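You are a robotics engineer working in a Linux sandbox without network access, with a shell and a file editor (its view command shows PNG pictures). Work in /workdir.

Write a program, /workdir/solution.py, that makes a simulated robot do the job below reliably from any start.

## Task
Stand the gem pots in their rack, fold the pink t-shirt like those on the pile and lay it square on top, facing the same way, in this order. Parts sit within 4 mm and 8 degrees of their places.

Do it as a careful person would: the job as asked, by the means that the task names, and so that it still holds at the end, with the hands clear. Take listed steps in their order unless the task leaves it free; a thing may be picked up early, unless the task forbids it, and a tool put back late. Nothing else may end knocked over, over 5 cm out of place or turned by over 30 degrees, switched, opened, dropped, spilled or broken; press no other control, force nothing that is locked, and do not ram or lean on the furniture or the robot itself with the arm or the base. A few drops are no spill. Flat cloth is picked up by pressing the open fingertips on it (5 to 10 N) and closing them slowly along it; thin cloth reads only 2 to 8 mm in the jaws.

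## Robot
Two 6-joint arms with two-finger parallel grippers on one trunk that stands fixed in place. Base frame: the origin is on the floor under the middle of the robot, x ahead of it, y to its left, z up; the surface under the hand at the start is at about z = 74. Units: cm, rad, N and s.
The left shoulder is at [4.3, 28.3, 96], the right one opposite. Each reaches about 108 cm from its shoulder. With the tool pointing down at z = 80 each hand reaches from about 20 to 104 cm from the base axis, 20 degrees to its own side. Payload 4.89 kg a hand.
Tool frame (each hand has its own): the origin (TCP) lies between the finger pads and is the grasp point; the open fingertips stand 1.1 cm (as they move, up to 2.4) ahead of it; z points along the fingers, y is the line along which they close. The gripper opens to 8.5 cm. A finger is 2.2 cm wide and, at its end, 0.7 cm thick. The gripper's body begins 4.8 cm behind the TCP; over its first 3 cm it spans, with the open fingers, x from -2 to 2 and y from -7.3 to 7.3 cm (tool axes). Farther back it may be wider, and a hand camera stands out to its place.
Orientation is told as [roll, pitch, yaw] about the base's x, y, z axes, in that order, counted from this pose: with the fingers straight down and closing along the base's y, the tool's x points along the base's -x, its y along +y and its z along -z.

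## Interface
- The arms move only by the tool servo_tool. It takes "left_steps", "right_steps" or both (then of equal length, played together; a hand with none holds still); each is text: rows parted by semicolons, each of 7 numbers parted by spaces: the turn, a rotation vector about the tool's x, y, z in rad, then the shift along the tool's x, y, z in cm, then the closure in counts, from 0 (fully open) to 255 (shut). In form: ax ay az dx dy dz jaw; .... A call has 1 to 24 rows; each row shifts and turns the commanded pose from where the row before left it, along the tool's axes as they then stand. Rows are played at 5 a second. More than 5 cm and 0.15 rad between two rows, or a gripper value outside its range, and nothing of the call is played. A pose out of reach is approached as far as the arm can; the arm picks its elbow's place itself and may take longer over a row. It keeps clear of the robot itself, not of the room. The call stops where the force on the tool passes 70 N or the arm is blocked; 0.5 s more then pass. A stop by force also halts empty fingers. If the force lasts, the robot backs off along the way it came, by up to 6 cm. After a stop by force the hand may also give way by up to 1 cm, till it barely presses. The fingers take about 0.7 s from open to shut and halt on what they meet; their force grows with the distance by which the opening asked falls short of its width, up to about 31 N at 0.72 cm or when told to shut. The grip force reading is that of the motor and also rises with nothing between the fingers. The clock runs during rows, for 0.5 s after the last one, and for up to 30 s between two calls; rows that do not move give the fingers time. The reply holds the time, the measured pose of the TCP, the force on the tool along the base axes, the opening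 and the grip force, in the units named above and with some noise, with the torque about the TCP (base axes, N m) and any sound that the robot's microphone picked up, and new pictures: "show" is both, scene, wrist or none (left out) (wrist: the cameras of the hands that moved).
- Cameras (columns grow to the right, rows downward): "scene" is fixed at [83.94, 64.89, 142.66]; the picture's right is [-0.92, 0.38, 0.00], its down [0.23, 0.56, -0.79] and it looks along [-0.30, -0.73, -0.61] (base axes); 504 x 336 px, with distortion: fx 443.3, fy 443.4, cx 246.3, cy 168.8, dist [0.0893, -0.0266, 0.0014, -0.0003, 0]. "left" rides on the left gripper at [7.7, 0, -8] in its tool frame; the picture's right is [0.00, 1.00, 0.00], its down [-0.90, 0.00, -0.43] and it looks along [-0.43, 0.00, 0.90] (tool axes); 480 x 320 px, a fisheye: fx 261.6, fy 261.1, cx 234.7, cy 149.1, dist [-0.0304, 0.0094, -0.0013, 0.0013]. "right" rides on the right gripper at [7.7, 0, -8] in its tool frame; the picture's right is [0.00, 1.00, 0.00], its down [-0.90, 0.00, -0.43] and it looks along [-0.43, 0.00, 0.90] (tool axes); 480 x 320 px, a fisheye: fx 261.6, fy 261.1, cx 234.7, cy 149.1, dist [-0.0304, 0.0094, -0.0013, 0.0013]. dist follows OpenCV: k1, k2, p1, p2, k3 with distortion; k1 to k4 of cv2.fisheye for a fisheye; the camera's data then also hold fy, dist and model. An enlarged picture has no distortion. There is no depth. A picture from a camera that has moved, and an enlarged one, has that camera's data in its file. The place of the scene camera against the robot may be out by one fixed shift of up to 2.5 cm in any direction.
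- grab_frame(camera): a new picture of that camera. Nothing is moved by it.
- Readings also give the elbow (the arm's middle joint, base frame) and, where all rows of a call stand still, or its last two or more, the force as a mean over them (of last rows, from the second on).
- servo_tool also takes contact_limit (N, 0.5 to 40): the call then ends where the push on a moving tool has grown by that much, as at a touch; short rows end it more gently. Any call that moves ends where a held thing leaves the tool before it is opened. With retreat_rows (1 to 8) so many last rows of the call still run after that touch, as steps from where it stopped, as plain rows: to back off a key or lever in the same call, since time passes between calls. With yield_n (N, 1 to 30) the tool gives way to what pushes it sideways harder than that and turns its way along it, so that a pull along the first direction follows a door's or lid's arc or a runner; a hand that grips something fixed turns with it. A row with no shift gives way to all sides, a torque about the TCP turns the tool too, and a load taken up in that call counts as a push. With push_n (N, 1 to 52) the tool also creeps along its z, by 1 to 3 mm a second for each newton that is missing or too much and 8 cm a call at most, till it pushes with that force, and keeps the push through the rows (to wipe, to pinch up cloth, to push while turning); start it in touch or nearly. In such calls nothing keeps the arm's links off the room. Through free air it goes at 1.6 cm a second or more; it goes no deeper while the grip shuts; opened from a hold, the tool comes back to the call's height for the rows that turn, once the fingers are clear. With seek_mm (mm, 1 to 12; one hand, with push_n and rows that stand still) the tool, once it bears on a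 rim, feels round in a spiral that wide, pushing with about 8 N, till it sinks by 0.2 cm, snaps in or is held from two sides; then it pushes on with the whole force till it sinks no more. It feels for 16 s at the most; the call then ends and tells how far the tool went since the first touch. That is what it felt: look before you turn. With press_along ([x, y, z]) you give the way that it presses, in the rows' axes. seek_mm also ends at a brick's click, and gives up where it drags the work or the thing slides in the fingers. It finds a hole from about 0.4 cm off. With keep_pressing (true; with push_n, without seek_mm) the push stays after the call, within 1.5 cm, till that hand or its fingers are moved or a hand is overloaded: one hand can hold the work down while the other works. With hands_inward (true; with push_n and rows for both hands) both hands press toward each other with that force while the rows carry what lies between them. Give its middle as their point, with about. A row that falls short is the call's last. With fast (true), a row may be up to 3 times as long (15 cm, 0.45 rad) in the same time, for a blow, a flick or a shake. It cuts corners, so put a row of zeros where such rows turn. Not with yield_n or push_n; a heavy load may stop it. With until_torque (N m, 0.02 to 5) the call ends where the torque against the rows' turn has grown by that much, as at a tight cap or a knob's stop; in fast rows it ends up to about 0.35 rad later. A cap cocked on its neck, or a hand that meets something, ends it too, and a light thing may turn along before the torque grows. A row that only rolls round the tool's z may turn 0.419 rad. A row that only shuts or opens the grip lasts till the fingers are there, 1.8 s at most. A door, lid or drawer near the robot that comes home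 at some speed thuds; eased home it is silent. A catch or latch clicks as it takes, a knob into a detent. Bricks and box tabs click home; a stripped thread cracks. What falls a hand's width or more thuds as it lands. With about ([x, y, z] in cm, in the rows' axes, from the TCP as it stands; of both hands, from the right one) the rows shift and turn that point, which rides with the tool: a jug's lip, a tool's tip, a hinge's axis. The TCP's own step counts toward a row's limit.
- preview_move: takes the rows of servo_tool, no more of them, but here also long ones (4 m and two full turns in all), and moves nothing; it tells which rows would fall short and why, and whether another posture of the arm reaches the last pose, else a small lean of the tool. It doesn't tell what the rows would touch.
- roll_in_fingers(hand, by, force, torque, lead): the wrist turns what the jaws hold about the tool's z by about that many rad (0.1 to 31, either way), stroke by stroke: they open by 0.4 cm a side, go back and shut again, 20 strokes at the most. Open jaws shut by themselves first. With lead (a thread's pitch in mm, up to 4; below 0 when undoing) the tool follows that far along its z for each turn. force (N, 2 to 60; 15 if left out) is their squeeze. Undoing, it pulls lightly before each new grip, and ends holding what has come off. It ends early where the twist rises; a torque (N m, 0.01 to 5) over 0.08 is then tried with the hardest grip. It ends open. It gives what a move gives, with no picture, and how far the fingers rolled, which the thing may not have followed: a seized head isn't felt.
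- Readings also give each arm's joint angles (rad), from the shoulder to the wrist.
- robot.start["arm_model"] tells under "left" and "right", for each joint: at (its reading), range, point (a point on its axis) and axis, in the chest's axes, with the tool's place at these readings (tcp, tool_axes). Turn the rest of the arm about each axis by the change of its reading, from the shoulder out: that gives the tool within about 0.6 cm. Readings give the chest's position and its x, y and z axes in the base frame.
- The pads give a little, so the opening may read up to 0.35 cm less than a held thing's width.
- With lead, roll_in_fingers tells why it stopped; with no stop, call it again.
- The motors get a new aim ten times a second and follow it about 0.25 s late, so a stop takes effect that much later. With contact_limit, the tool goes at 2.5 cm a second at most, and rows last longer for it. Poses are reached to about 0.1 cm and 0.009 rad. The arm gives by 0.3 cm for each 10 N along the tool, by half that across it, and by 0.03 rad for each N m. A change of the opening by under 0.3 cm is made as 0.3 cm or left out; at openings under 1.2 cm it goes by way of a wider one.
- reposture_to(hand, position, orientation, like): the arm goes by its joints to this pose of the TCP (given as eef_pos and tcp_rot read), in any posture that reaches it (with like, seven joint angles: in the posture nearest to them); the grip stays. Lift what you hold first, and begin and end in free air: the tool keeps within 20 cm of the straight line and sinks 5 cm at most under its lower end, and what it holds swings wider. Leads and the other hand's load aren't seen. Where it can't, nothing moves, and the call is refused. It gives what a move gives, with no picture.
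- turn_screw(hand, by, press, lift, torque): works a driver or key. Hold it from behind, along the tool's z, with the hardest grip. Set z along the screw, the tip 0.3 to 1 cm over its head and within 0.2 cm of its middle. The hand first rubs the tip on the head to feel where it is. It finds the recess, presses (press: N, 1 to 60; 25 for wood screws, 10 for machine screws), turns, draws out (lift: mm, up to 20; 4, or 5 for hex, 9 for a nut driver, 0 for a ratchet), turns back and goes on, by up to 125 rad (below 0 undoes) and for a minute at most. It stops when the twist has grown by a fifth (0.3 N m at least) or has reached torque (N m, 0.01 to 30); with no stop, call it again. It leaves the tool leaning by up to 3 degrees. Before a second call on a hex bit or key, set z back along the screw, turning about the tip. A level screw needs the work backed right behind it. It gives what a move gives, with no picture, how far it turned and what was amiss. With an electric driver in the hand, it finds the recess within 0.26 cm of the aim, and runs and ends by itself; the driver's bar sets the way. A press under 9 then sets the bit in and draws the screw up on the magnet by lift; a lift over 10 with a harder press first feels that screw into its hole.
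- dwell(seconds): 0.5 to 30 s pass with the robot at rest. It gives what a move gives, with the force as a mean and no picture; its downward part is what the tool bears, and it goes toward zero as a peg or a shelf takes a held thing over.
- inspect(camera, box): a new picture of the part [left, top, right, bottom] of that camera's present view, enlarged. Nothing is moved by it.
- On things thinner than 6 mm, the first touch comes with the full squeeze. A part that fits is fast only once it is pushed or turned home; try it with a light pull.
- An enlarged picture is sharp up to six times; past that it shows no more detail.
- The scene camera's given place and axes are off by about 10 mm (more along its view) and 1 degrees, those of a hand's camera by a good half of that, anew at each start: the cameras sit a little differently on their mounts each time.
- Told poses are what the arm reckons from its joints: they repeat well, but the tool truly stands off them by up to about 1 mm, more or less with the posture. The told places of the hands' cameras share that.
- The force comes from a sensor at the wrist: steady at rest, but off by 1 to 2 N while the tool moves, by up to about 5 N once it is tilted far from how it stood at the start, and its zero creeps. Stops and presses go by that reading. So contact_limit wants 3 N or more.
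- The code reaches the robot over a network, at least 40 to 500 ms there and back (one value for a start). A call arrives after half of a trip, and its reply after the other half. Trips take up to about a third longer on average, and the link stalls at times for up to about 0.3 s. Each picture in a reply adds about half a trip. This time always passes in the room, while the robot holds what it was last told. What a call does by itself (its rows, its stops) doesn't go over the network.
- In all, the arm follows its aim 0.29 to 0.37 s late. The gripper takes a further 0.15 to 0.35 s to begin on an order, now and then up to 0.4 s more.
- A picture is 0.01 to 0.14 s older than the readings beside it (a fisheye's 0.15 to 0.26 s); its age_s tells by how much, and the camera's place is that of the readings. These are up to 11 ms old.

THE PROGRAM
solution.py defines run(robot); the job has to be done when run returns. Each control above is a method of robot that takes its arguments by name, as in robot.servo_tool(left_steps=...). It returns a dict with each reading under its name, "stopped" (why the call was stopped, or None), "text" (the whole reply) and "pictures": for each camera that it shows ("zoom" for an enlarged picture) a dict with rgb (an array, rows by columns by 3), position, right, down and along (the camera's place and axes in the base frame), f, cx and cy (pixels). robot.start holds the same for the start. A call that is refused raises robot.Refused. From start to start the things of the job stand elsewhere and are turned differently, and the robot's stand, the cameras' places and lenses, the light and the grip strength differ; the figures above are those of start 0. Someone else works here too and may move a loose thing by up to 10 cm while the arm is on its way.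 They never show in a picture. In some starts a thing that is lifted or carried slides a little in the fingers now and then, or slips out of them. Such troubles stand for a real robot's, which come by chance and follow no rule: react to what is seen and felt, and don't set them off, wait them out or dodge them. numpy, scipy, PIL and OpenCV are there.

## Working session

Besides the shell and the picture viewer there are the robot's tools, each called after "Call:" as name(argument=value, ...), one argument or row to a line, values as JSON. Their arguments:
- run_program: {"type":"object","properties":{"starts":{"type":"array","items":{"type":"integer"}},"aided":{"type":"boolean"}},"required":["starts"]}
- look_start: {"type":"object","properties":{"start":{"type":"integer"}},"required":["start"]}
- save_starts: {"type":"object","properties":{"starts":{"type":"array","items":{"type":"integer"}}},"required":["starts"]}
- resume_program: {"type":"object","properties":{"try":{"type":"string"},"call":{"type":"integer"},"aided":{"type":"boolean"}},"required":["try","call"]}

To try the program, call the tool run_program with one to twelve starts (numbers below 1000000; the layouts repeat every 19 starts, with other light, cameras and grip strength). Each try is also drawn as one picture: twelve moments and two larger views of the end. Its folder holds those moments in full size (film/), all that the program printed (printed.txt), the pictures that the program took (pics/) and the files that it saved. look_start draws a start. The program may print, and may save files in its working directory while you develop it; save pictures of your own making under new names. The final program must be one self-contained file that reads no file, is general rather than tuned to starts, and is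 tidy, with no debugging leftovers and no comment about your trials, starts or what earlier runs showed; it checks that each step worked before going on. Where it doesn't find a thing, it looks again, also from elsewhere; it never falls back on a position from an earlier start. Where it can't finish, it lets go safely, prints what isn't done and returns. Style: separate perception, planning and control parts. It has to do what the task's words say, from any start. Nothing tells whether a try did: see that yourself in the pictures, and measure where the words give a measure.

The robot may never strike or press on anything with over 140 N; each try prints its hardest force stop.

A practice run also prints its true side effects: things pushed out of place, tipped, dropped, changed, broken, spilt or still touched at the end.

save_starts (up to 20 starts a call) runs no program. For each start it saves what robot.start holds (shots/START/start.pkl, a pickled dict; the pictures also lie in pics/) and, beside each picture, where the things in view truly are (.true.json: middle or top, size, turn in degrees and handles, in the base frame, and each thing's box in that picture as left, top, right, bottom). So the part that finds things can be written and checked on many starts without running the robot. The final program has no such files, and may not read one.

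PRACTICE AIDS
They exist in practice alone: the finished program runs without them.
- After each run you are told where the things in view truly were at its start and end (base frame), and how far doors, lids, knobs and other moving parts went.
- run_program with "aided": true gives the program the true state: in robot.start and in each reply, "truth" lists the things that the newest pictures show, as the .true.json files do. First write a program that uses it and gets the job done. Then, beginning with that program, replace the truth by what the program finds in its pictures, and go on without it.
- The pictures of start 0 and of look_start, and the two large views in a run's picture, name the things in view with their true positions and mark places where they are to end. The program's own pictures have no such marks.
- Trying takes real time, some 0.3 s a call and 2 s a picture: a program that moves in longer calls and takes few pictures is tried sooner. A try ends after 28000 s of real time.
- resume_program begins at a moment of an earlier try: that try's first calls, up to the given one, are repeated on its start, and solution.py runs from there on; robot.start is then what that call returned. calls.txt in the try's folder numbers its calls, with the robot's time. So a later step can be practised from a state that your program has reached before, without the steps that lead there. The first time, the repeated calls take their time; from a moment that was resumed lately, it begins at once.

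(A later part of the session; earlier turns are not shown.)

View /workdir/view/m.png

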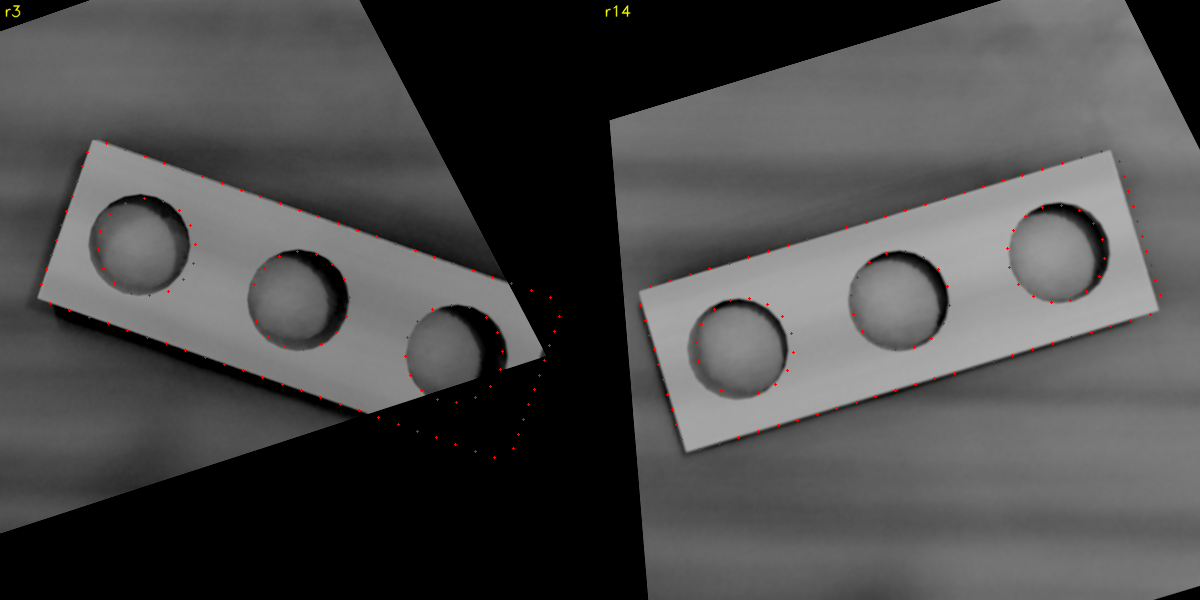

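```bash
cd /workdir; ls; ls src dev runs; cat src/a_head.py; cat src/b_see.py
```

```text
dev
pics
runs
shots
solution.py
src
start0
view
dev:
base.py
last.sh
mont.py
orth.py
vis.py

runs:
002_start1
003_start0
004_start0
005_start0
006_start0
007_start0
008_start0
009_start0
010_start0
011_start0
012_start0
013_start11
013_start14
013_start16
013_start3
013_start6
013_start8
014_start14
014_start16
014_start3
014_start6

src:
a_head.py
b_see.py
"""Stand the gem pots in their rack, then spread, fold and stack the pink t-shirt.

Parts of this file: geometry, perception (pictures to places), planning (places to
poses), control (poses to robot calls) and the job itself. Units: cm, rad, N.
"""
from collections import namedtuple

import cv2
import numpy as np
from scipy.optimize import least_squares
from scipy.spatial.transform import Rotation

HANDS = ("left", "right")
OTHER = {"left": "right", "right": "left"}
SIDE = {"left": 1.0, "right": -1.0}
UP = np.array([0.0, 0.0, 1.0])

# The robot.
FINGERS_DOWN = np.diag([-1.0, 1.0, -1.0])
FULL_OPENING = 8.5
TIP = 2.4                       # from the TCP to the fingertips, jaws nearly shut
HALF_FINGER = 1.1
CAMERA_AT = np.array([7.7, 0.0, -8.0])
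CAMERA_TILT = 0.444
ARM_BASE = {"left": np.array([6.0, 42.0, 96.0]), "right": np.array([6.0, -42.0, 96.0])}
ARM_OFFSET, WRIST_LINK, HAND_LENGTH, ARM_LENGTH = 13.4, 10.0, 24.2, 80.0
NOMINAL_TABLE = 74.0

# The things of the job.
LID_RADIUS, LID_MIDDLE, POT_HEIGHT = 2.0, 3.25, 3.8
RACK_HALF, RACK_HEIGHT = np.array([10.0, 3.4]), 1.7
WELLS, WELL_RADIUS, WELL_FLOOR = (-6.5, 0.0, 6.5), 1.95, 0.4

# The flat shirt: u runs from the collar to the hem, v across.
SHIRT_LENGTH, HALF_BODY = 42.3, 15.5
SLEEVE_TIP, CUFF_END, ARMPIT = (10.3, 23.7), (18.8, 19.3), (18.3, 15.9)
HALF_OUTLINE = [(1.0, 0.0), (0.0, 4.5), (1.3, 5.8), (4.3, 12.8), SLEEVE_TIP, CUFF_END,
                ARMPIT, (SHIRT_LENGTH, HALF_BODY)]
SHIRT_OUTLINE = np.array(HALF_OUTLINE + [(u, -v) for u, v in HALF_OUTLINE[:0:-1]])


class Trouble(Exception):
    """A step did not work; the text says how."""


# --------------------------------------------------------------------------- geometry

def heading(angle):
    return np.array([np.cos(angle), np.sin(angle)])


def bearing(vector):
    return float(np.arctan2(vector[1], vector[0]))


def wrap(angle):
    return (angle + np.pi) % (2 * np.pi) - np.pi


def length(vector):
    return np.linalg.norm(vector, axis=-1)


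def unit(vector):
    return np.asarray(vector, float) / max(length(vector), 1e-9)


def at_height(xy, z):
    xy = np.asarray(xy, float)[..., :2]
    return np.concatenate([xy, np.full(xy.shape[:-1] + (1,), z)], axis=-1)


def turn(rotation_vector):
    return Rotation.from_rotvec(rotation_vector).as_matrix()


def fingers_down(yaw, lean=0.0):
    """Tool axes: the camera lies behind `yaw`, and the fingers lean forward by `lean`."""
    return turn(UP * yaw) @ turn([0.0, -lean, 0.0]) @ FINGERS_DOWN


def leaned(axes, toward, angle):
    """Tool axes with the fingers swung toward a level direction."""
    return turn(np.cross(at_height(toward, 0.0), UP) * angle) @ axes


class Frame(namedtuple("Frame", "x y angle")):
    """A place and direction on the table."""

    @property
    def origin(self):
        return np.array([self.x, self.y])

    @property
    def axes(self):
        return np.array([heading(self.angle), heading(self.angle + np.pi / 2)])

    def out(self, points):
        return np.asarray(points, float) @ self.axes + self.origin

    def into(self, points):
        return (np.asarray(points, float) - self.origin) @ self.axes.T


def box_corners(half):
    return np.array([(1, 1), (-1, 1), (-1, -1), (1, -1)]) * np.asarray(half, float)


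def along_outline(polygon, spacing):
    """Evenly spaced points on a closed polygon."""
    closed = np.vstack([polygon, polygon[:1]])
    run = np.concatenate([[0.0], np.cumsum(length(np.diff(closed, axis=0)))])
    stops = np.arange(0.0, run[-1], spacing)
    return np.column_stack([np.interp(stops, run, closed[:, k]) for k in (0, 1)])


def box_distance(frame, half, points):
    """How far points lie outside a rectangle; negative inside."""
    excess = np.abs(frame.into(points)) - half
    return length(np.maximum(excess, 0.0)) + np.minimum(excess.max(axis=-1), 0.0)


# ------------------------------------------------------------------------- perception

class View:
    """An enlarged hand-camera picture, with the camera's mounting error taken out."""

    def __init__(self, picture, mount, wood):
        self.picture, self.wood = picture, wood
        self.told_position = np.array(picture["position"], float)
        self.told_axes = np.column_stack([picture[k] for k in ("right", "down", "along")])
        self.position = self.told_position + self.told_axes @ mount[:3]
        self.axes = self.told_axes @ turn(mount[3:])

    def slopes(self, points):
        """Rightward and downward slope of the rays to points."""
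        local = (np.asarray(points, float) - self.position) @ self.axes
        return local[..., :2] / np.maximum(local[..., 2:], 1e-3)

    def plan(self, centre, half, z, scale):
        """The picture as a map of the level plane at height z, `scale` pixels to a cm."""
        steps = np.arange(-half, half, 1.0 / scale)
        grid = np.stack(np.meshgrid(centre[0] + steps, centre[1] + steps, indexing="ij"), -1)
        slopes = self.slopes(at_height(grid, z))
        rgb = np.asarray(self.picture["rgb"], np.float32)
        pixels = (slopes * self.picture["f"] + [self.picture["cx"], self.picture["cy"]])
        pixels = pixels.astype(np.float32)
        shrink = self.picture["f"] / length(at_height(centre, z) - self.position) / scale
        rgb = cv2.GaussianBlur(rgb, (0, 0), max(0.7, 0.4 * shrink))
        logs = np.log(cv2.remap(rgb, pixels[..., 0], pixels[..., 1], cv2.INTER_LINEAR) + 4.0)
        tone = np.dstack([logs[..., 0] - logs[..., 1], logs[..., 2] - logs[..., 1], logs[..., 1]])
        inside = np.all((pixels > 1) & (pixels < np.array(rgb.shape[1::-1]) - 2), axis=-1)
        on_hand = (slopes[..., 1] > 0.15) & (tone[..., 0] - self.wood[0] < -0.1) & (
            tone[..., 1] - self.wood[1] < 0.5) & (tone[..., 2] - self.wood[2] < -0.1)
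        on_hand = morph(morph(on_hand, cv2.MORPH_OPEN, 1), cv2.MORPH_DILATE, 0.4 * scale)
        return Plan(tone - self.wood.astype(np.float32), inside & ~on_hand, grid, scale)


class Plan:
    """A map of colours relative to the table's wood: log red/green, blue/green, green."""

    def __init__(self, tone, seen, grid, scale):
        self.tone, self.seen, self.grid, self.scale = tone, seen, grid, scale
        self.red, self.blue, self.light = tone[..., 0], tone[..., 1], tone[..., 2]

    def to_table(self, pixels):
        return np.asarray(pixels, float)[..., ::-1] / self.scale + self.grid[0, 0]

    def to_pixels(self, points):
        return ((np.asarray(points, float) - self.grid[0, 0]) * self.scale)[..., ::-1]

    def sample(self, layer, points):
        pixels = self.to_pixels(points).astype(np.float32)
        flat = pixels.reshape(1, -1, 2)
        values = cv2.remap(layer.astype(np.float32), flat[..., 0], flat[..., 1], cv2.INTER_LINEAR)
        return values.reshape(pixels.shape[:-1])

    def outlines(self, mask, least_area):
        """Outlines of the mask's patches on the table, the largest first."""
        found, _ = cv2.findContours(mask.astype(np.uint8), cv2.RETR_EXTERNAL, cv2.CHAIN_APPROX_NONE)
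        found = [c for c in found if cv2.contourArea(c) >= least_area * self.scale ** 2]
        return [self.to_table(c[:, 0]) for c in sorted(found, key=cv2.contourArea, reverse=True)]

    def fill(self, polygon):
        mask = np.zeros(self.seen.shape, np.uint8)
        cv2.fillPoly(mask, [np.round(self.to_pixels(polygon) * 8).astype(np.int32)], 1, shift=3)
        return mask.astype(bool)

    def purple(self):
        return self.seen & (self.blue > 0.8) & (self.blue - self.red > 0.72)

    def pink(self):
        mask = (self.blue > 0.27) & (self.red > -0.07) & (self.blue - self.red < 0.65)
        return morph(self.seen & mask, cv2.MORPH_OPEN, 0.3 * self.scale)

    def green(self):
        mask = (self.red < -0.33) & (self.blue > 0.0) & (self.blue < 0.45)
        return morph(self.seen & mask, cv2.MORPH_OPEN, 0.3 * self.scale)

    def bare(self):
        return self.seen & (np.abs(self.red) < 0.13) & (self.blue > -0.16) & (self.blue < 0.27)


def morph(mask, operation, radius):
    size = 2 * max(1, int(round(radius))) + 1
    disc = cv2.getStructuringElement(cv2.MORPH_ELLIPSE, (size, size))
    return cv2.morphologyEx(mask.astype(np.uint8), operation, disc).astype(bool)


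def area_and_middle(outline):
    moments = cv2.moments(outline.astype(np.float32))
    return moments["m00"], np.array([moments["m10"], moments["m01"]]) / max(moments["m00"], 1e-9)


def hull(outline):
    return cv2.convexHull(outline.astype(np.float32))[:, 0].astype(float)


def wood_tone(plan):
    """The commonest brown of a map, as an offset to the tone it was drawn with."""
    brown = plan.seen & (plan.red - plan.blue > 0.55) & (plan.red - plan.blue < 1.1)
    return np.median(plan.tone[brown if brown.any() else plan.seen], axis=0)


Lid = namedtuple("Lid", "xy radius round")


def find_lids(view, centre, half, z):
    """The purple lids in a view, each located on the plane at height z."""
    rough = view.plan(centre, half, z, 4)
    lids = []
    for outline in rough.outlines(morph(rough.purple(), cv2.MORPH_CLOSE, 1), 2.5):
        plan = view.plan(outline.mean(axis=0), 5.5, z, 14)
        purple = plan.purple()
        if not purple.any():
            continue
        level = np.median(plan.blue[purple]) - 0.4
        patches = plan.outlines(purple & (plan.blue > level), 2.0)
        if not patches:
            continue
        rim = hull(min(patches, key=lambda patch: length(patch.mean(axis=0) - outline.mean(axis=0))))
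        area, middle = area_and_middle(rim)
        radii = length(along_outline(rim, 0.2) - middle)
        whole = plan.sample(plan.seen, middle + (rim - middle) * 1.1).min() > 0.5
        lids.append(Lid(middle, np.sqrt(area / np.pi), whole and radii.min() > 0.74 * radii.max()))
    return lids


def calibrate(sightings, pots, z):
    """Fit both cameras' mounting errors and the lids' height to sightings of the lids.

    A sighting is (hand, view, pot number, slopes of the ray to its lid).
    """
    def misfit(values):
        mounts, places = values[:12].reshape(2, 6), values[13:].reshape(-1, 2)
        terms = [(mounts / ([0.5] * 3 + [0.01] * 3)).ravel(), [(values[12] - z) / 1.0],
                 (places - pots).ravel() / 5.0]
        for hand, view, number, slopes in sightings:
            mount = mounts[HANDS.index(hand)]
            position = view.told_position + view.told_axes @ mount[:3]
            local = (at_height(places[number], values[12]) - position) @ view.told_axes @ turn(mount[3:])
            terms.append((local[:2] - slopes * local[2]) / (0.02 + 0.0007 * local[2]))
        return np.concatenate(terms)

    first = np.concatenate([np.zeros(12), [z], np.ravel(pots)])
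    best = least_squares(misfit, first, loss="soft_l1", f_scale=2.0, x_scale="jac").x
    return dict(zip(HANDS, best[:12].reshape(2, 6))), best[12], best[13:].reshape(-1, 2)


def find_table(plans):
    """The table's near edge (least x) and left edge (greatest y)."""
    bare = np.any([morph(plan.bare() | plan.pink(), cv2.MORPH_OPEN, 2) for plan in plans], axis=0)
    plan = plans[0]
    top = plan.outlines(morph(bare, cv2.MORPH_CLOSE, 2 * plan.scale), 500.0)
    if not top:
        return None
    rows, columns = np.nonzero(plan.fill(top[0]))
    points = plan.grid[rows, columns]
    near = np.median([points[columns == c, 0].min() for c in np.unique(columns)])
    left = np.median([points[rows == r, 1].max() for r in np.unique(rows)])
    return near, left


def rack_edges():
    """Points on the edges of the rack's top, with normals that point onto the top."""
    points, normals = [], []
    for sign in (1, -1):
        for u in np.linspace(-9.4, 9.4, 24):
            points.append((u, sign * RACK_HALF[1]))
            normals.append((0, -sign))
        for v in np.linspace(-2.8, 2.8, 10):
            points.append((sign * RACK_HALF[0], v))
            normals.append((-sign, 0))
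    for u in WELLS:
        for angle in np.linspace(0, 2 * np.pi, 16, endpoint=False):
            points.append((u, 0) + WELL_RADIUS * heading(angle))
            normals.append(heading(angle))
    return np.array(points, float), np.array(normals, float)


def guess_rack(view, centre, half, z):
    """The best match of a pale wooden bar with three holes."""
    plan = view.plan(centre, half + 12.0, z, 2)
    wooden = plan.seen & (plan.red > -0.24) & (plan.red < 0.1) & (np.abs(plan.blue) < 0.25)
    weight = cv2.GaussianBlur(wooden.astype(np.float32), (0, 0), 14) + 1e-3
    around = cv2.GaussianBlur(plan.light * wooden, (0, 0), 14) / weight
    pale = np.clip((plan.light - around) / 0.35 - plan.red / 0.14 - 0.8, -1.0, 1.0)
    pale = np.where(wooden, pale, np.where(plan.seen & ~plan.purple(), -1.0, 0.0)).astype(np.float32)
    steps = np.arange(-24, 25) / 2.0
    grid = np.stack(np.meshgrid(steps, steps, indexing="ij"), -1)
    best = (-np.inf, None)
    for angle in np.arange(0.0, np.pi, np.pi / 36):
        frame = Frame(0.0, 0.0, angle)
        outside = box_distance(frame, RACK_HALF, grid)
        in_well = np.min([length(frame.into(grid) - (u, 0)) for u in WELLS], axis=0) < WELL_RADIUS
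        top, ring = (outside < -0.2) & ~in_well, (outside > 0.6) & (outside < 2.0)
        pattern = (top / top.sum() - ring / ring.sum()).astype(np.float32)
        _, score, _, corner = cv2.minMaxLoc(cv2.matchTemplate(pale, pattern, cv2.TM_CCORR))
        if score > best[0]:
            best = (score, Frame(*plan.to_table(np.add(corner, 24)), angle))
    return best[1] if best[0] > 0.7 else None


def fit_rack(view, guess, z):
    """Lay the rack's edges on those in the view; None if too few of them agree."""
    plan = view.plan(guess.origin, 13.0, z, 12)
    usable = morph(plan.seen & (plan.blue < 0.3), cv2.MORPH_ERODE, 2)
    points, normals = rack_edges()
    frame = guess
    for reach in (0.9, 0.5, 0.3):
        offsets = np.arange(-reach, reach + 0.01, 0.04)
        probes = frame.out(points[:, None] + normals[:, None] * offsets[:, None])
        step = (normals @ frame.axes)[:, None] * 0.1
        rise = plan.sample(plan.light, probes + step) - plan.sample(plan.light, probes - step)
        rise *= plan.sample(usable, probes) > 0.99
        good = rise.max(axis=1) > 0.08
        if good.sum() < 25:
            return None
        found = probes[np.arange(len(points)), rise.argmax(axis=1)][good]

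        def misfit(values):
            return np.sum((Frame(*values).into(found) - points[good]) * normals[good], axis=1)

        frame = Frame(*least_squares(misfit, frame, loss="cauchy", f_scale=0.06).x)
    agreeing = normals[good][np.abs(misfit(frame)) < 0.12]
    return frame if np.linalg.eigvalsh(agreeing.T @ agreeing)[0] > 10.0 else None


def find_rack(view, centre, half, z):
    guess = guess_rack(view, centre, half, z)
    return None if guess is None else fit_rack(view, guess, z)


Packet = namedtuple("Packet", "frame half")


def fit_packet(outline, facing):
    """The rectangle round a folded shirt, its first axis within 45 degrees of `facing`."""
    points = along_outline(outline, 0.25)
    angle = facing + (np.radians(cv2.minAreaRect(points.astype(np.float32))[2]) - facing
                      + np.pi / 4) % (np.pi / 2) - np.pi / 4
    local = Frame(*area_and_middle(outline)[1], angle).into(points)
    flanks = [local[(np.abs(local[:, 0]) < 0.7 * local[:, 0].max()) & (sign * local[:, 1] > 0)]
              for sign in (1, -1)]
    angle += np.mean([np.arctan(np.polyfit(*flank.T, 1)[0]) for flank in flanks])
    local = Frame(0.0, 0.0, angle).into(points)
    low, high = np.percentile(local, [1.0, 99.0], axis=0)
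    return Packet(Frame(*Frame(0.0, 0.0, angle).out((low + high) / 2), angle), (high - low) / 2)


def find_pile(view, centre, half, z):
    """The top shirt of the pile, its first axis toward the collar."""
    plan = view.plan(centre, half, z, 6)
    for outline in plan.outlines(morph(plan.green(), cv2.MORPH_CLOSE, 3), 220.0):
        corners = cv2.boxPoints(cv2.minAreaRect(outline.astype(np.float32)))
        packet = fit_packet(outline, bearing(max(np.diff(corners[:3], axis=0), key=length)))
        if not 7.0 < packet.half[1] < packet.half[0] < 14.0:
            continue
        inside = plan.fill(outline)
        across = np.linspace(-0.9, 0.9, 30) * packet.half[1]
        filled = [plan.sample(inside, packet.frame.out([(end * (packet.half[0] - 0.8), v) for v in across])).mean()
                  for end in (1, -1)]
        # The collar's end is the ragged one; the fold at the other end is straight.
        angle = packet.frame.angle + (np.pi if filled[0] > filled[1] else 0.0)
        return Packet(Frame(*packet.frame.origin, wrap(angle)), packet.half)
    return None
```

```bash
cd /workdir; cat dev/base.py; cat dev/vis.py; cat dev/last.sh dev/orth.py; cat /tmp/t1.py
```

```text
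import time, pickle, os
import numpy as np, cv2
from scipy.spatial.transform import Rotation as Rot, Slerp
R0 = np.diag([-1., 1., -1.])
def rpy_to_R(rpy): return Rot.from_euler('xyz', rpy).as_matrix() @ R0
def R_to_rpy(R): return Rot.from_matrix(R @ R0).as_euler('xyz')
def down(yaw=0., pitch=0., roll=0.):
    return rpy_to_R([roll, pitch, yaw])
class Bot:
    def __init__(s, robot):
        s.r = robot; s.last = robot.start; s.read = dict(robot.start)
        s.p = {}; s.R = {}; s.jaw = {}
        for h in ('left', 'right'):
            s.sync(h); s.jaw[h] = 0 if s.read[h+'_opening'] > 8 else (255 if s.read[h+'_opening'] < 1.5 else int(255*(1-s.read[h+'_opening']/8.5)))
    def sync(s, h):
        s.p[h] = np.array(s.read[h+'_eef_pos'], float); s.R[h] = rpy_to_R(s.read[h+'_tcp_rot'])
    def note(s, rep):
        s.last = rep; s.read.update(rep); return rep
    def rows(s, h, poses):
        p, R = s.p[h], s.R[h]; out = []
        for q, Q, j in poses:
            a = Rot.from_matrix(R.T @ Q).as_rotvec(); d = R.T @ (np.array(q) - p)
            out.append(' '.join('%.5f' % v for v in [*a, *d]) + ' %d' % j); p, R = np.array(q, float), Q
        return ';'.join(out)
    def play(s, paths, **kw):
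        n = len(next(iter(paths.values())))
        for i in range(0, n, 24):
            part = {h: P[i:i+24] for h, P in paths.items()}
            args = {h+'_steps': s.rows(h, P) for h, P in part.items()}
            k = dict(kw)
            if i + 24 < n: k.pop('show', None)
            rep = s.note(s.r.servo_tool(**args, **k))
            for h, P in part.items():
                s.p[h], s.R[h], s.jaw[h] = np.array(P[-1][0], float), P[-1][1], P[-1][2]
            if rep['stopped'] or 'push_n' in kw:
                for h in part: s.sync(h)
            if rep['stopped']:
                print('  stopped:', rep['stopped']); break
        return rep
    def go(s, left=None, right=None, step=4.5, turn=0.14, n=None, **kw):
        T = {h: t for h, t in (('left', left), ('right', right)) if t is not None}
        full = {}
        m = 1
        for h, t in T.items():
            q = np.array(t[0], float) if t[0] is not None else s.p[h]
            Q = t[1] if len(t) > 1 and t[1] is not None else s.R[h]
            j = t[2] if len(t) > 2 else s.jaw[h]
            a = Rot.from_matrix(s.R[h].T @ Q).as_rotvec()
            m = max(m, int(np.ceil(np.linalg.norm(q - s.p[h]) / step)), int(np.ceil(np.linalg.norm(a) / turn)))
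            full[h] = q, a, j
        m = max(m, n or 1)
        paths = {h: [(s.p[h] + (q - s.p[h]) * k / m, s.R[h] @ Rot.from_rotvec(a * k / m).as_matrix(), round(s.jaw[h] + (j - s.jaw[h]) * k / m)) for k in range(1, m + 1)] for h, (q, a, j) in full.items()}
        return s.play(paths, **kw)
    def pic(s, cam, name=None):
        rep = s.note(s.r.grab_frame(camera=cam)); return rep['pictures'][cam]
    def state(s, tag=''):
        r = s.read
        print(tag, 't=%.1f' % r['time_s'], *['%s p=%s rot=%s F=%s open=%.2f grip=%.1f |' % (h[0], r[h+'_eef_pos'], r[h+'_tcp_rot'], r[h+'_force'], r[h+'_opening'], r[h+'_grip_force']) for h in ('left', 'right')])
def shirt(rep):
    return [t for t in rep.get('truth', []) if t['name'].startswith('pink t')]
def tr(b, tag=''):
    for t in shirt(b.last): print('   ', tag, {k: v for k, v in t.items() if k not in ('name', 'box')})
def pinch(b, h, xy, yaw=0., opening=5., push=7., z0=84., rows=8):
    j = int(255 * (1 - opening / 8.5))
    b.go(**{h: ([xy[0], xy[1], z0], down(yaw), j)})
    b.go(**{h: ([xy[0], xy[1], 74.5], None)}, step=1.0, contact_limit=4); b.state('touch')
    p, R = b.p[h], b.R[h]
    b.play({h: [(p, R, j)] * 2 + [(p, R, int(j + (255 - j) * k / rows)) for k in range(1, rows + 1)] + [(p, R, 255)] * 2}, push_n=push); b.state('pinched')
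import builtins
def print(*a):
    with open('log.txt', 'a') as f: builtins.print(*a, file=f)
def tr(b, tag=''):
    for t in shirt(b.last): print('   ', tag, 'own', t['own_corners'], 'neck', t['neck'], 'open', t['lies_open'], 'top', t['top_z'])
def _state(s, tag=''):
    r = s.read
    print(tag, 't=%.1f' % r['time_s'], *['%s %s F%s o%.2f g%.0f |' % (h[0], np.round(r[h+'_eef_pos'],1).tolist(), r[h+'_force'], r[h+'_opening'], r[h+'_grip_force']) for h in ('left', 'right')])
Bot.state = _state
def look(b, h, xy, z=115, box=(110,20,370,280), **other):
    b.go(**{h:([xy[0]+3.5, xy[1], z], down(0,0.44), 0)}, **other)
    return b.note(b.r.inspect(camera=h, box=list(box)))
def J(o): return int(round(255 * (1 - o / 8.5)))
def pinch2(b, T, opening=4., push=7., z0=78., rows=4, hover=86):
    j = J(opening)
    b.go(**{h: ([x, y, hover], down(yaw), j) for h, (x, y, yaw) in T.items()})
    b.go(**{h: ([x, y, z0], down(yaw), j) for h, (x, y, yaw) in T.items()}); b.state('above')
    b.play({h: [(b.p[h], b.R[h], j)] * 5 + [(b.p[h], b.R[h], int(j + (255 - j) * k / rows)) for k in range(1, rows + 1)] + [(b.p[h], b.R[h], 255)] for h in T}, push_n=push); b.state('pinched')
    print(b.last['text'][:300].split('time_s')[0])
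def path(b, W, step=4.7, turn=0.14, **kw):
    """W: dict hand -> list of (p, R or None, jaw or None); subdivides."""
    out = {h: [] for h in W}; cur = {h: (b.p[h], b.R[h], b.jaw[h]) for h in W}
    for i in range(len(next(iter(W.values())))):
        m = 1; nx = {}
        for h in W:
            w = list(W[h][i]) + [None, None]; p, R, j = cur[h]
            q = np.array(w[0], float) if w[0] is not None else p; Q = w[1] if w[1] is not None else R; k = w[2] if w[2] is not None else j
            a = Rot.from_matrix(R.T @ Q).as_rotvec(); nx[h] = q, Q, k, a
            m = max(m, int(np.ceil(np.linalg.norm(q - p) / step)), int(np.ceil(np.linalg.norm(a) / turn)))
        for h in W:
            p, R, j = cur[h]; q, Q, k, a = nx[h]
            out[h] += [(p + (q - p) * s / m, R @ Rot.from_rotvec(a * s / m).as_matrix(), round(j + (k - j) * s / m)) for s in range(1, m + 1)]
            cur[h] = q, Q, k
    return b.play(out, **kw)
def stretch(h, p, R):
    s = 1 if h == 'left' else -1
    q = np.array(p, float) - 24.2 * R[:, 2] - [6, 42 * s, 96]
    r = np.hypot(q[0], q[1]); az = np.arctan2(q[1], q[0]) + s * np.arcsin(13.4 / r)
    a = np.array([np.cos(az), np.sin(az), 0]); n = np.array([-a[1], a[0], 0])
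    ax = np.cross(R[:, 2], n); ax /= np.linalg.norm(ax)
    return np.hypot(q @ a - 10 * (ax @ a), q[2] - 10 * ax[2])
def reachable(h, tip, R, lim=79.5):
    """TCP pose for a fingertip point, leaning outward as far as needed"""
    s = 1 if h == 'left' else -1
    out = np.array([tip[0] - 6, tip[1] - 42 * s, 0.]); out /= np.linalg.norm(out)
    for t in np.arange(0, 0.8, 0.02):
        Q = Rot.from_rotvec(np.cross(out, [0, 0, 1]) * t).as_matrix() @ R
        p = np.array(tip, float) - 2.4 * Q[:, 2]
        if stretch(h, p, Q) < lim: break
    return p, Q
def lean(R, d, t):
    """lean the fingers by t toward horizontal direction d"""
    return Rot.from_rotvec(np.cross([d[0], d[1], 0], [0, 0, 1]) * t).as_matrix() @ R
def tippath(b, W, **kw):
    return path(b, {h: [(*reachable(h, w[0], w[1]), w[2]) for w in P] for h, P in W.items()}, **kw)
def fastpinch(b, T, opening=3.5, z=74.0, hover=82):
    j = J(opening)
    tippath(b, {h: [([x, y, hover], down(yaw), j), ([x, y, 76], down(yaw), j), ([x, y, 74.8], down(yaw), j), ([x, y, z], down(yaw), j)] for h, (x, y, yaw) in T.items()}); b.state('down')
    tippath(b, {h: [([x, y, z + 0.02 * k], down(yaw), int(j + (255 - j) * k / 4)) for k in range(1, 5)] + [([x, y, z + 0.1], down(yaw), 255)] for h, (x, y, yaw) in T.items()}); b.state('closed')
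def fold(b, G, line, normal, n=8, height=0.8, zend=75.2, extra=0.0, wipe=3., **kw):
    """G: hand -> (x,y,yaw). normal: direction of travel"""
    nrm = np.array(normal, float); W = {}; ends = {}
    for h, (x, y, yaw) in G.items():
        p = np.array([x, y]); r = (np.array(line) - p) @ nrm; W[h] = []
        for k in range(1, n + 1):
            a = np.pi * k / n
            q = p + nrm * (r * (1 - np.cos(a)) + extra * k / n)
            W[h].append(([q[0], q[1], 74.2 + (zend - 74.2) * k / n + height * r * np.sin(a)], down(yaw), 255))
        ends[h] = W[h][-1]
    tippath(b, W, **kw); b.state('folded'); tr(b)
    up = np.array([0, 0, 1.]); d = np.array([*nrm, 0])
    tippath(b, {h: [(e[0], e[1], J(2.5)), (e[0]+up*0.01, e[1], J(2.5)), (e[0]+up*0.02, e[1], J(2.5)), (e[0] + d * wipe/2+up*0.3, e[1], J(2.5)), (e[0] + d * wipe+up*0.5, e[1], J(2.5)), (e[0] + d * wipe + up * 8, e[1], J(2.5))] for h, e in ends.items()}); b.state('released')
def project(c,P):
    d=np.asarray(P,float)-c['position']; x=d@c['right']; y=d@c['down']; z=d@c['along']
    if c.get('model')=='fisheye':
        r=np.hypot(x,y)+1e-9; th=np.arctan2(r,z); k=c['dist']; td=th*(1+k[0]*th**2+k[1]*th**4+k[2]*th**6+k[3]*th**8); a,b=x/r*td,y/r*td
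    else:
        a,b=x/z,y/z
        if 'dist' in c:
            k=c['dist']; r2=a*a+b*b; g=1+k[0]*r2+k[1]*r2*r2
            a,b=a*g+2*k[2]*a*b+k[3]*(r2+2*a*a),b*g+k[2]*(r2+2*b*b)+2*k[3]*a*b
    return np.stack([c['cx']+c['f']*a,c['cy']+c.get('fy',c['f'])*b],-1)
def campose(b,h):
    R=b.R[h]; return dict(position=b.p[h]+R@[7.7,0,-8],right=R@[0,1,0],down=R@[-.903,0,-.43],along=R@[-.43,0,.903],f=261.6,cx=234.7,cy=149.1,dist=[-0.0304,0.0094,-0.0013,0.0013],model='fisheye')
def zoom(b,h,c,r):
    P=[[c[0]+r*np.cos(a),c[1]+r*np.sin(a),c[2]] for a in np.arange(0,6.28,.4)]
    uv=project(campose(b,h),P); lo=np.maximum(uv.min(0),0); hi=np.minimum(uv.max(0),[480,320])
    return b.note(b.r.inspect(camera=h,box=[int(lo[0]),int(lo[1]),int(hi[0]),int(hi[1])]))
def above(c,height,yaw=0.,pitch=0.25):
    R=Rot.from_euler('z',yaw).as_matrix()@down(0,pitch); return np.array([c[0],c[1],c[2]+height])-R@[7.7,0,-8],R
import json, cv2, numpy as np
def load(path):
    d=json.load(open(path[:-4]+'.json')); d={k:(np.array(v) if isinstance(v,list) else v) for k,v in d.items()}
    d['rgb']=cv2.imread(path)[:,:,::-1].copy(); return d
def project(c,P):
    d=np.asarray(P,float)-c['position']; x=d@c['right']; y=d@c['down']; z=d@c['along']
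    if c.get('model')=='fisheye':
        r=np.hypot(x,y)+1e-9; th=np.arctan2(r,z); k=c['dist']; td=th*(1+k[0]*th**2+k[1]*th**4+k[2]*th**6+k[3]*th**8); a,b=x/r*td,y/r*td
    else:
        a,b=x/z,y/z
        if 'dist' in c:
            k=c['dist']; r2=a*a+b*b; g=1+k[0]*r2+k[1]*r2*r2
            a,b=a*g+2*k[2]*a*b+k[3]*(r2+2*a*a),b*g+k[2]*(r2+2*b*b)+2*k[3]*a*b
    return np.stack([c['cx']+c['f']*a,c['cy']+c.get('fy',c['f'])*b],-1)
def ortho(c,x0,x1,y0,y1,z=74.4,s=10,grid=True):
    X,Y=np.meshgrid(np.arange(x0,x1,1/s),np.arange(y0,y1,1/s),indexing='ij')
    uv=project(c,np.stack([X,Y,X*0+z],-1)).astype(np.float32)
    im=cv2.remap(c['rgb'],uv[...,0],uv[...,1],cv2.INTER_LINEAR)[:,:,::-1].copy()
    if grid:
        for x in range(int(np.ceil(x0/5)*5),int(x1),5):
            cv2.putText(im,str(x),(0,int((x-x0)*s)+4),0,0.35,(0,255,255),1)
            for y in range(int(np.ceil(y0/5)*5),int(y1),5): cv2.circle(im,(int((y-y0)*s),int((x-x0)*s)),1,(0,255,255),-1)
        for y in range(int(np.ceil(y0/5)*5),int(y1),5): cv2.putText(im,str(y),(int((y-y0)*s)-6,10),0,0.35,(0,255,255),1)
    return im
#!/bin/bash
# usage: last.sh npics cols
cd /workdir; date; r=$(ls -d runs/* | tail -1); echo $r; cat $r/log.txt; tail -n 1 $r/calls.txt; python3 dev/mont.py ${2:-3} ${3:-480} $(ls $r/pics/*.png | grep -v /000_ | tail -${1:-3})
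import sys,glob; sys.path.insert(0,'/workdir/dev')
from vis import *
from mont import mont
n=int(sys.argv[1]); box=[float(v) for v in sys.argv[2:6]]; z=float(sys.argv[6]) if len(sys.argv)>6 else 74.6
r=sorted(glob.glob('/workdir/runs/*'))[-1]
fs=sorted(glob.glob(r+'/pics/*zoom.png'))[-n:]
s=560/(box[1]-box[0])
mont([ortho(load(f),*box,z=z,s=s) for f in fs],'/workdir/view/m.png',3,560)
import pickle,glob,time,json
exec(open('/workdir/src/a_head.py').read()+open('/workdir/src/b_see.py').read())
np.set_printoptions(precision=2,suppress=True,linewidth=200)
for r in sorted(glob.glob('/workdir/runs/014_*')):
    n=r.split('start')[1]; T={}
    for c in ['scene','left','right']:
        for t in json.load(open(f'/workdir/shots/{n}/pics/000_{c}.true.json'))['things']: T[(t['name'],tuple(t['centre']))]=t
    T=list(T.values()); get=lambda s:[t for t in T if s in t['name']]
    D=pickle.load(open(r+'/data.pkl','rb')); wood={}; t0=time.time()
    for d in D[:2]:
        wood[d['hand']]=wood_tone(View(d['pic'],np.zeros(6),np.zeros(3)).plan((62,20 if d['hand']=='left' else -10),22,74,2))
    V=[View(d['pic'],np.zeros(6),wood[d['hand']]) for d in D]
    print(n,wood,'table',find_table([v.plan((65,15),62,74,2) for v in V[:2]]),'ring',get('petal')[0]['centre'])
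    pots=np.array([l.xy for l in find_lids(V[1],(65,-5),45,77.25)]); 
    S=[]
    for d,v in zip(D,V):
        for l in find_lids(v,(65,-5),45,77.25):
            k=np.argmin(length(pots-l.xy))
            if l.round and length(pots[k]-l.xy)<3.5: S.append((d['hand'],v,k,v.slopes(at_height(l.xy,77.25))))
    m,z,P=calibrate(S,pots,77.25)
    TP=np.array([t['centre'][:2] for t in get('gem pot')])
    print(' n',len(S),'z %.2f'%z,m,'\n  err',np.array([p-TP[np.argmin(length(TP-p))] for p in P]).ravel(),'t',time.time()-t0)
    V=[View(d['pic'],m[d['hand']],wood[d['hand']]) for d in D]
    rk=get('rack')[0]
    for d,v in zip(D,V):
        if d['tag'] in('survey','rack'):
            t0=time.time(); f=find_rack(v,(70,-10),35,75.7)
            print('  rack',d['tag'],None if f is None else (f.origin-rk['centre'][:2],round((np.degrees(f.angle)-rk['yaw']+90)%180-90,1)),round(time.time()-t0,2),end='')
    print()
    g=get('green')[0]
    for d,v in zip(D,V):
        if d['hand']=='right' and d['tag'] in('survey','pile'):
            p=find_pile(v,(55,-25),35,77.7); print('  pile',p.frame.origin-g['centre'][:2],round(np.degrees(p.frame.angle)-g['yaw']-90,1),p.half*2,end='')
    print()
    pl=V[-1].plan(f.origin,12,75.7,25); im=np.clip(pl.light*120+110,0,255).astype(np.uint8); im=cv2.cvtColor(im,cv2.COLOR_GRAY2BGR)
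    for q in pl.to_pixels(f.out(rack_edges()[0])): cv2.circle(im,tuple(int(round(x)) for x in q),1,(0,0,255),-1)
    cv2.imwrite(f'/workdir/view/r{n}.png',im)
    pickle.dump((m,wood),open(r+'/cal.pkl','wb'))
```

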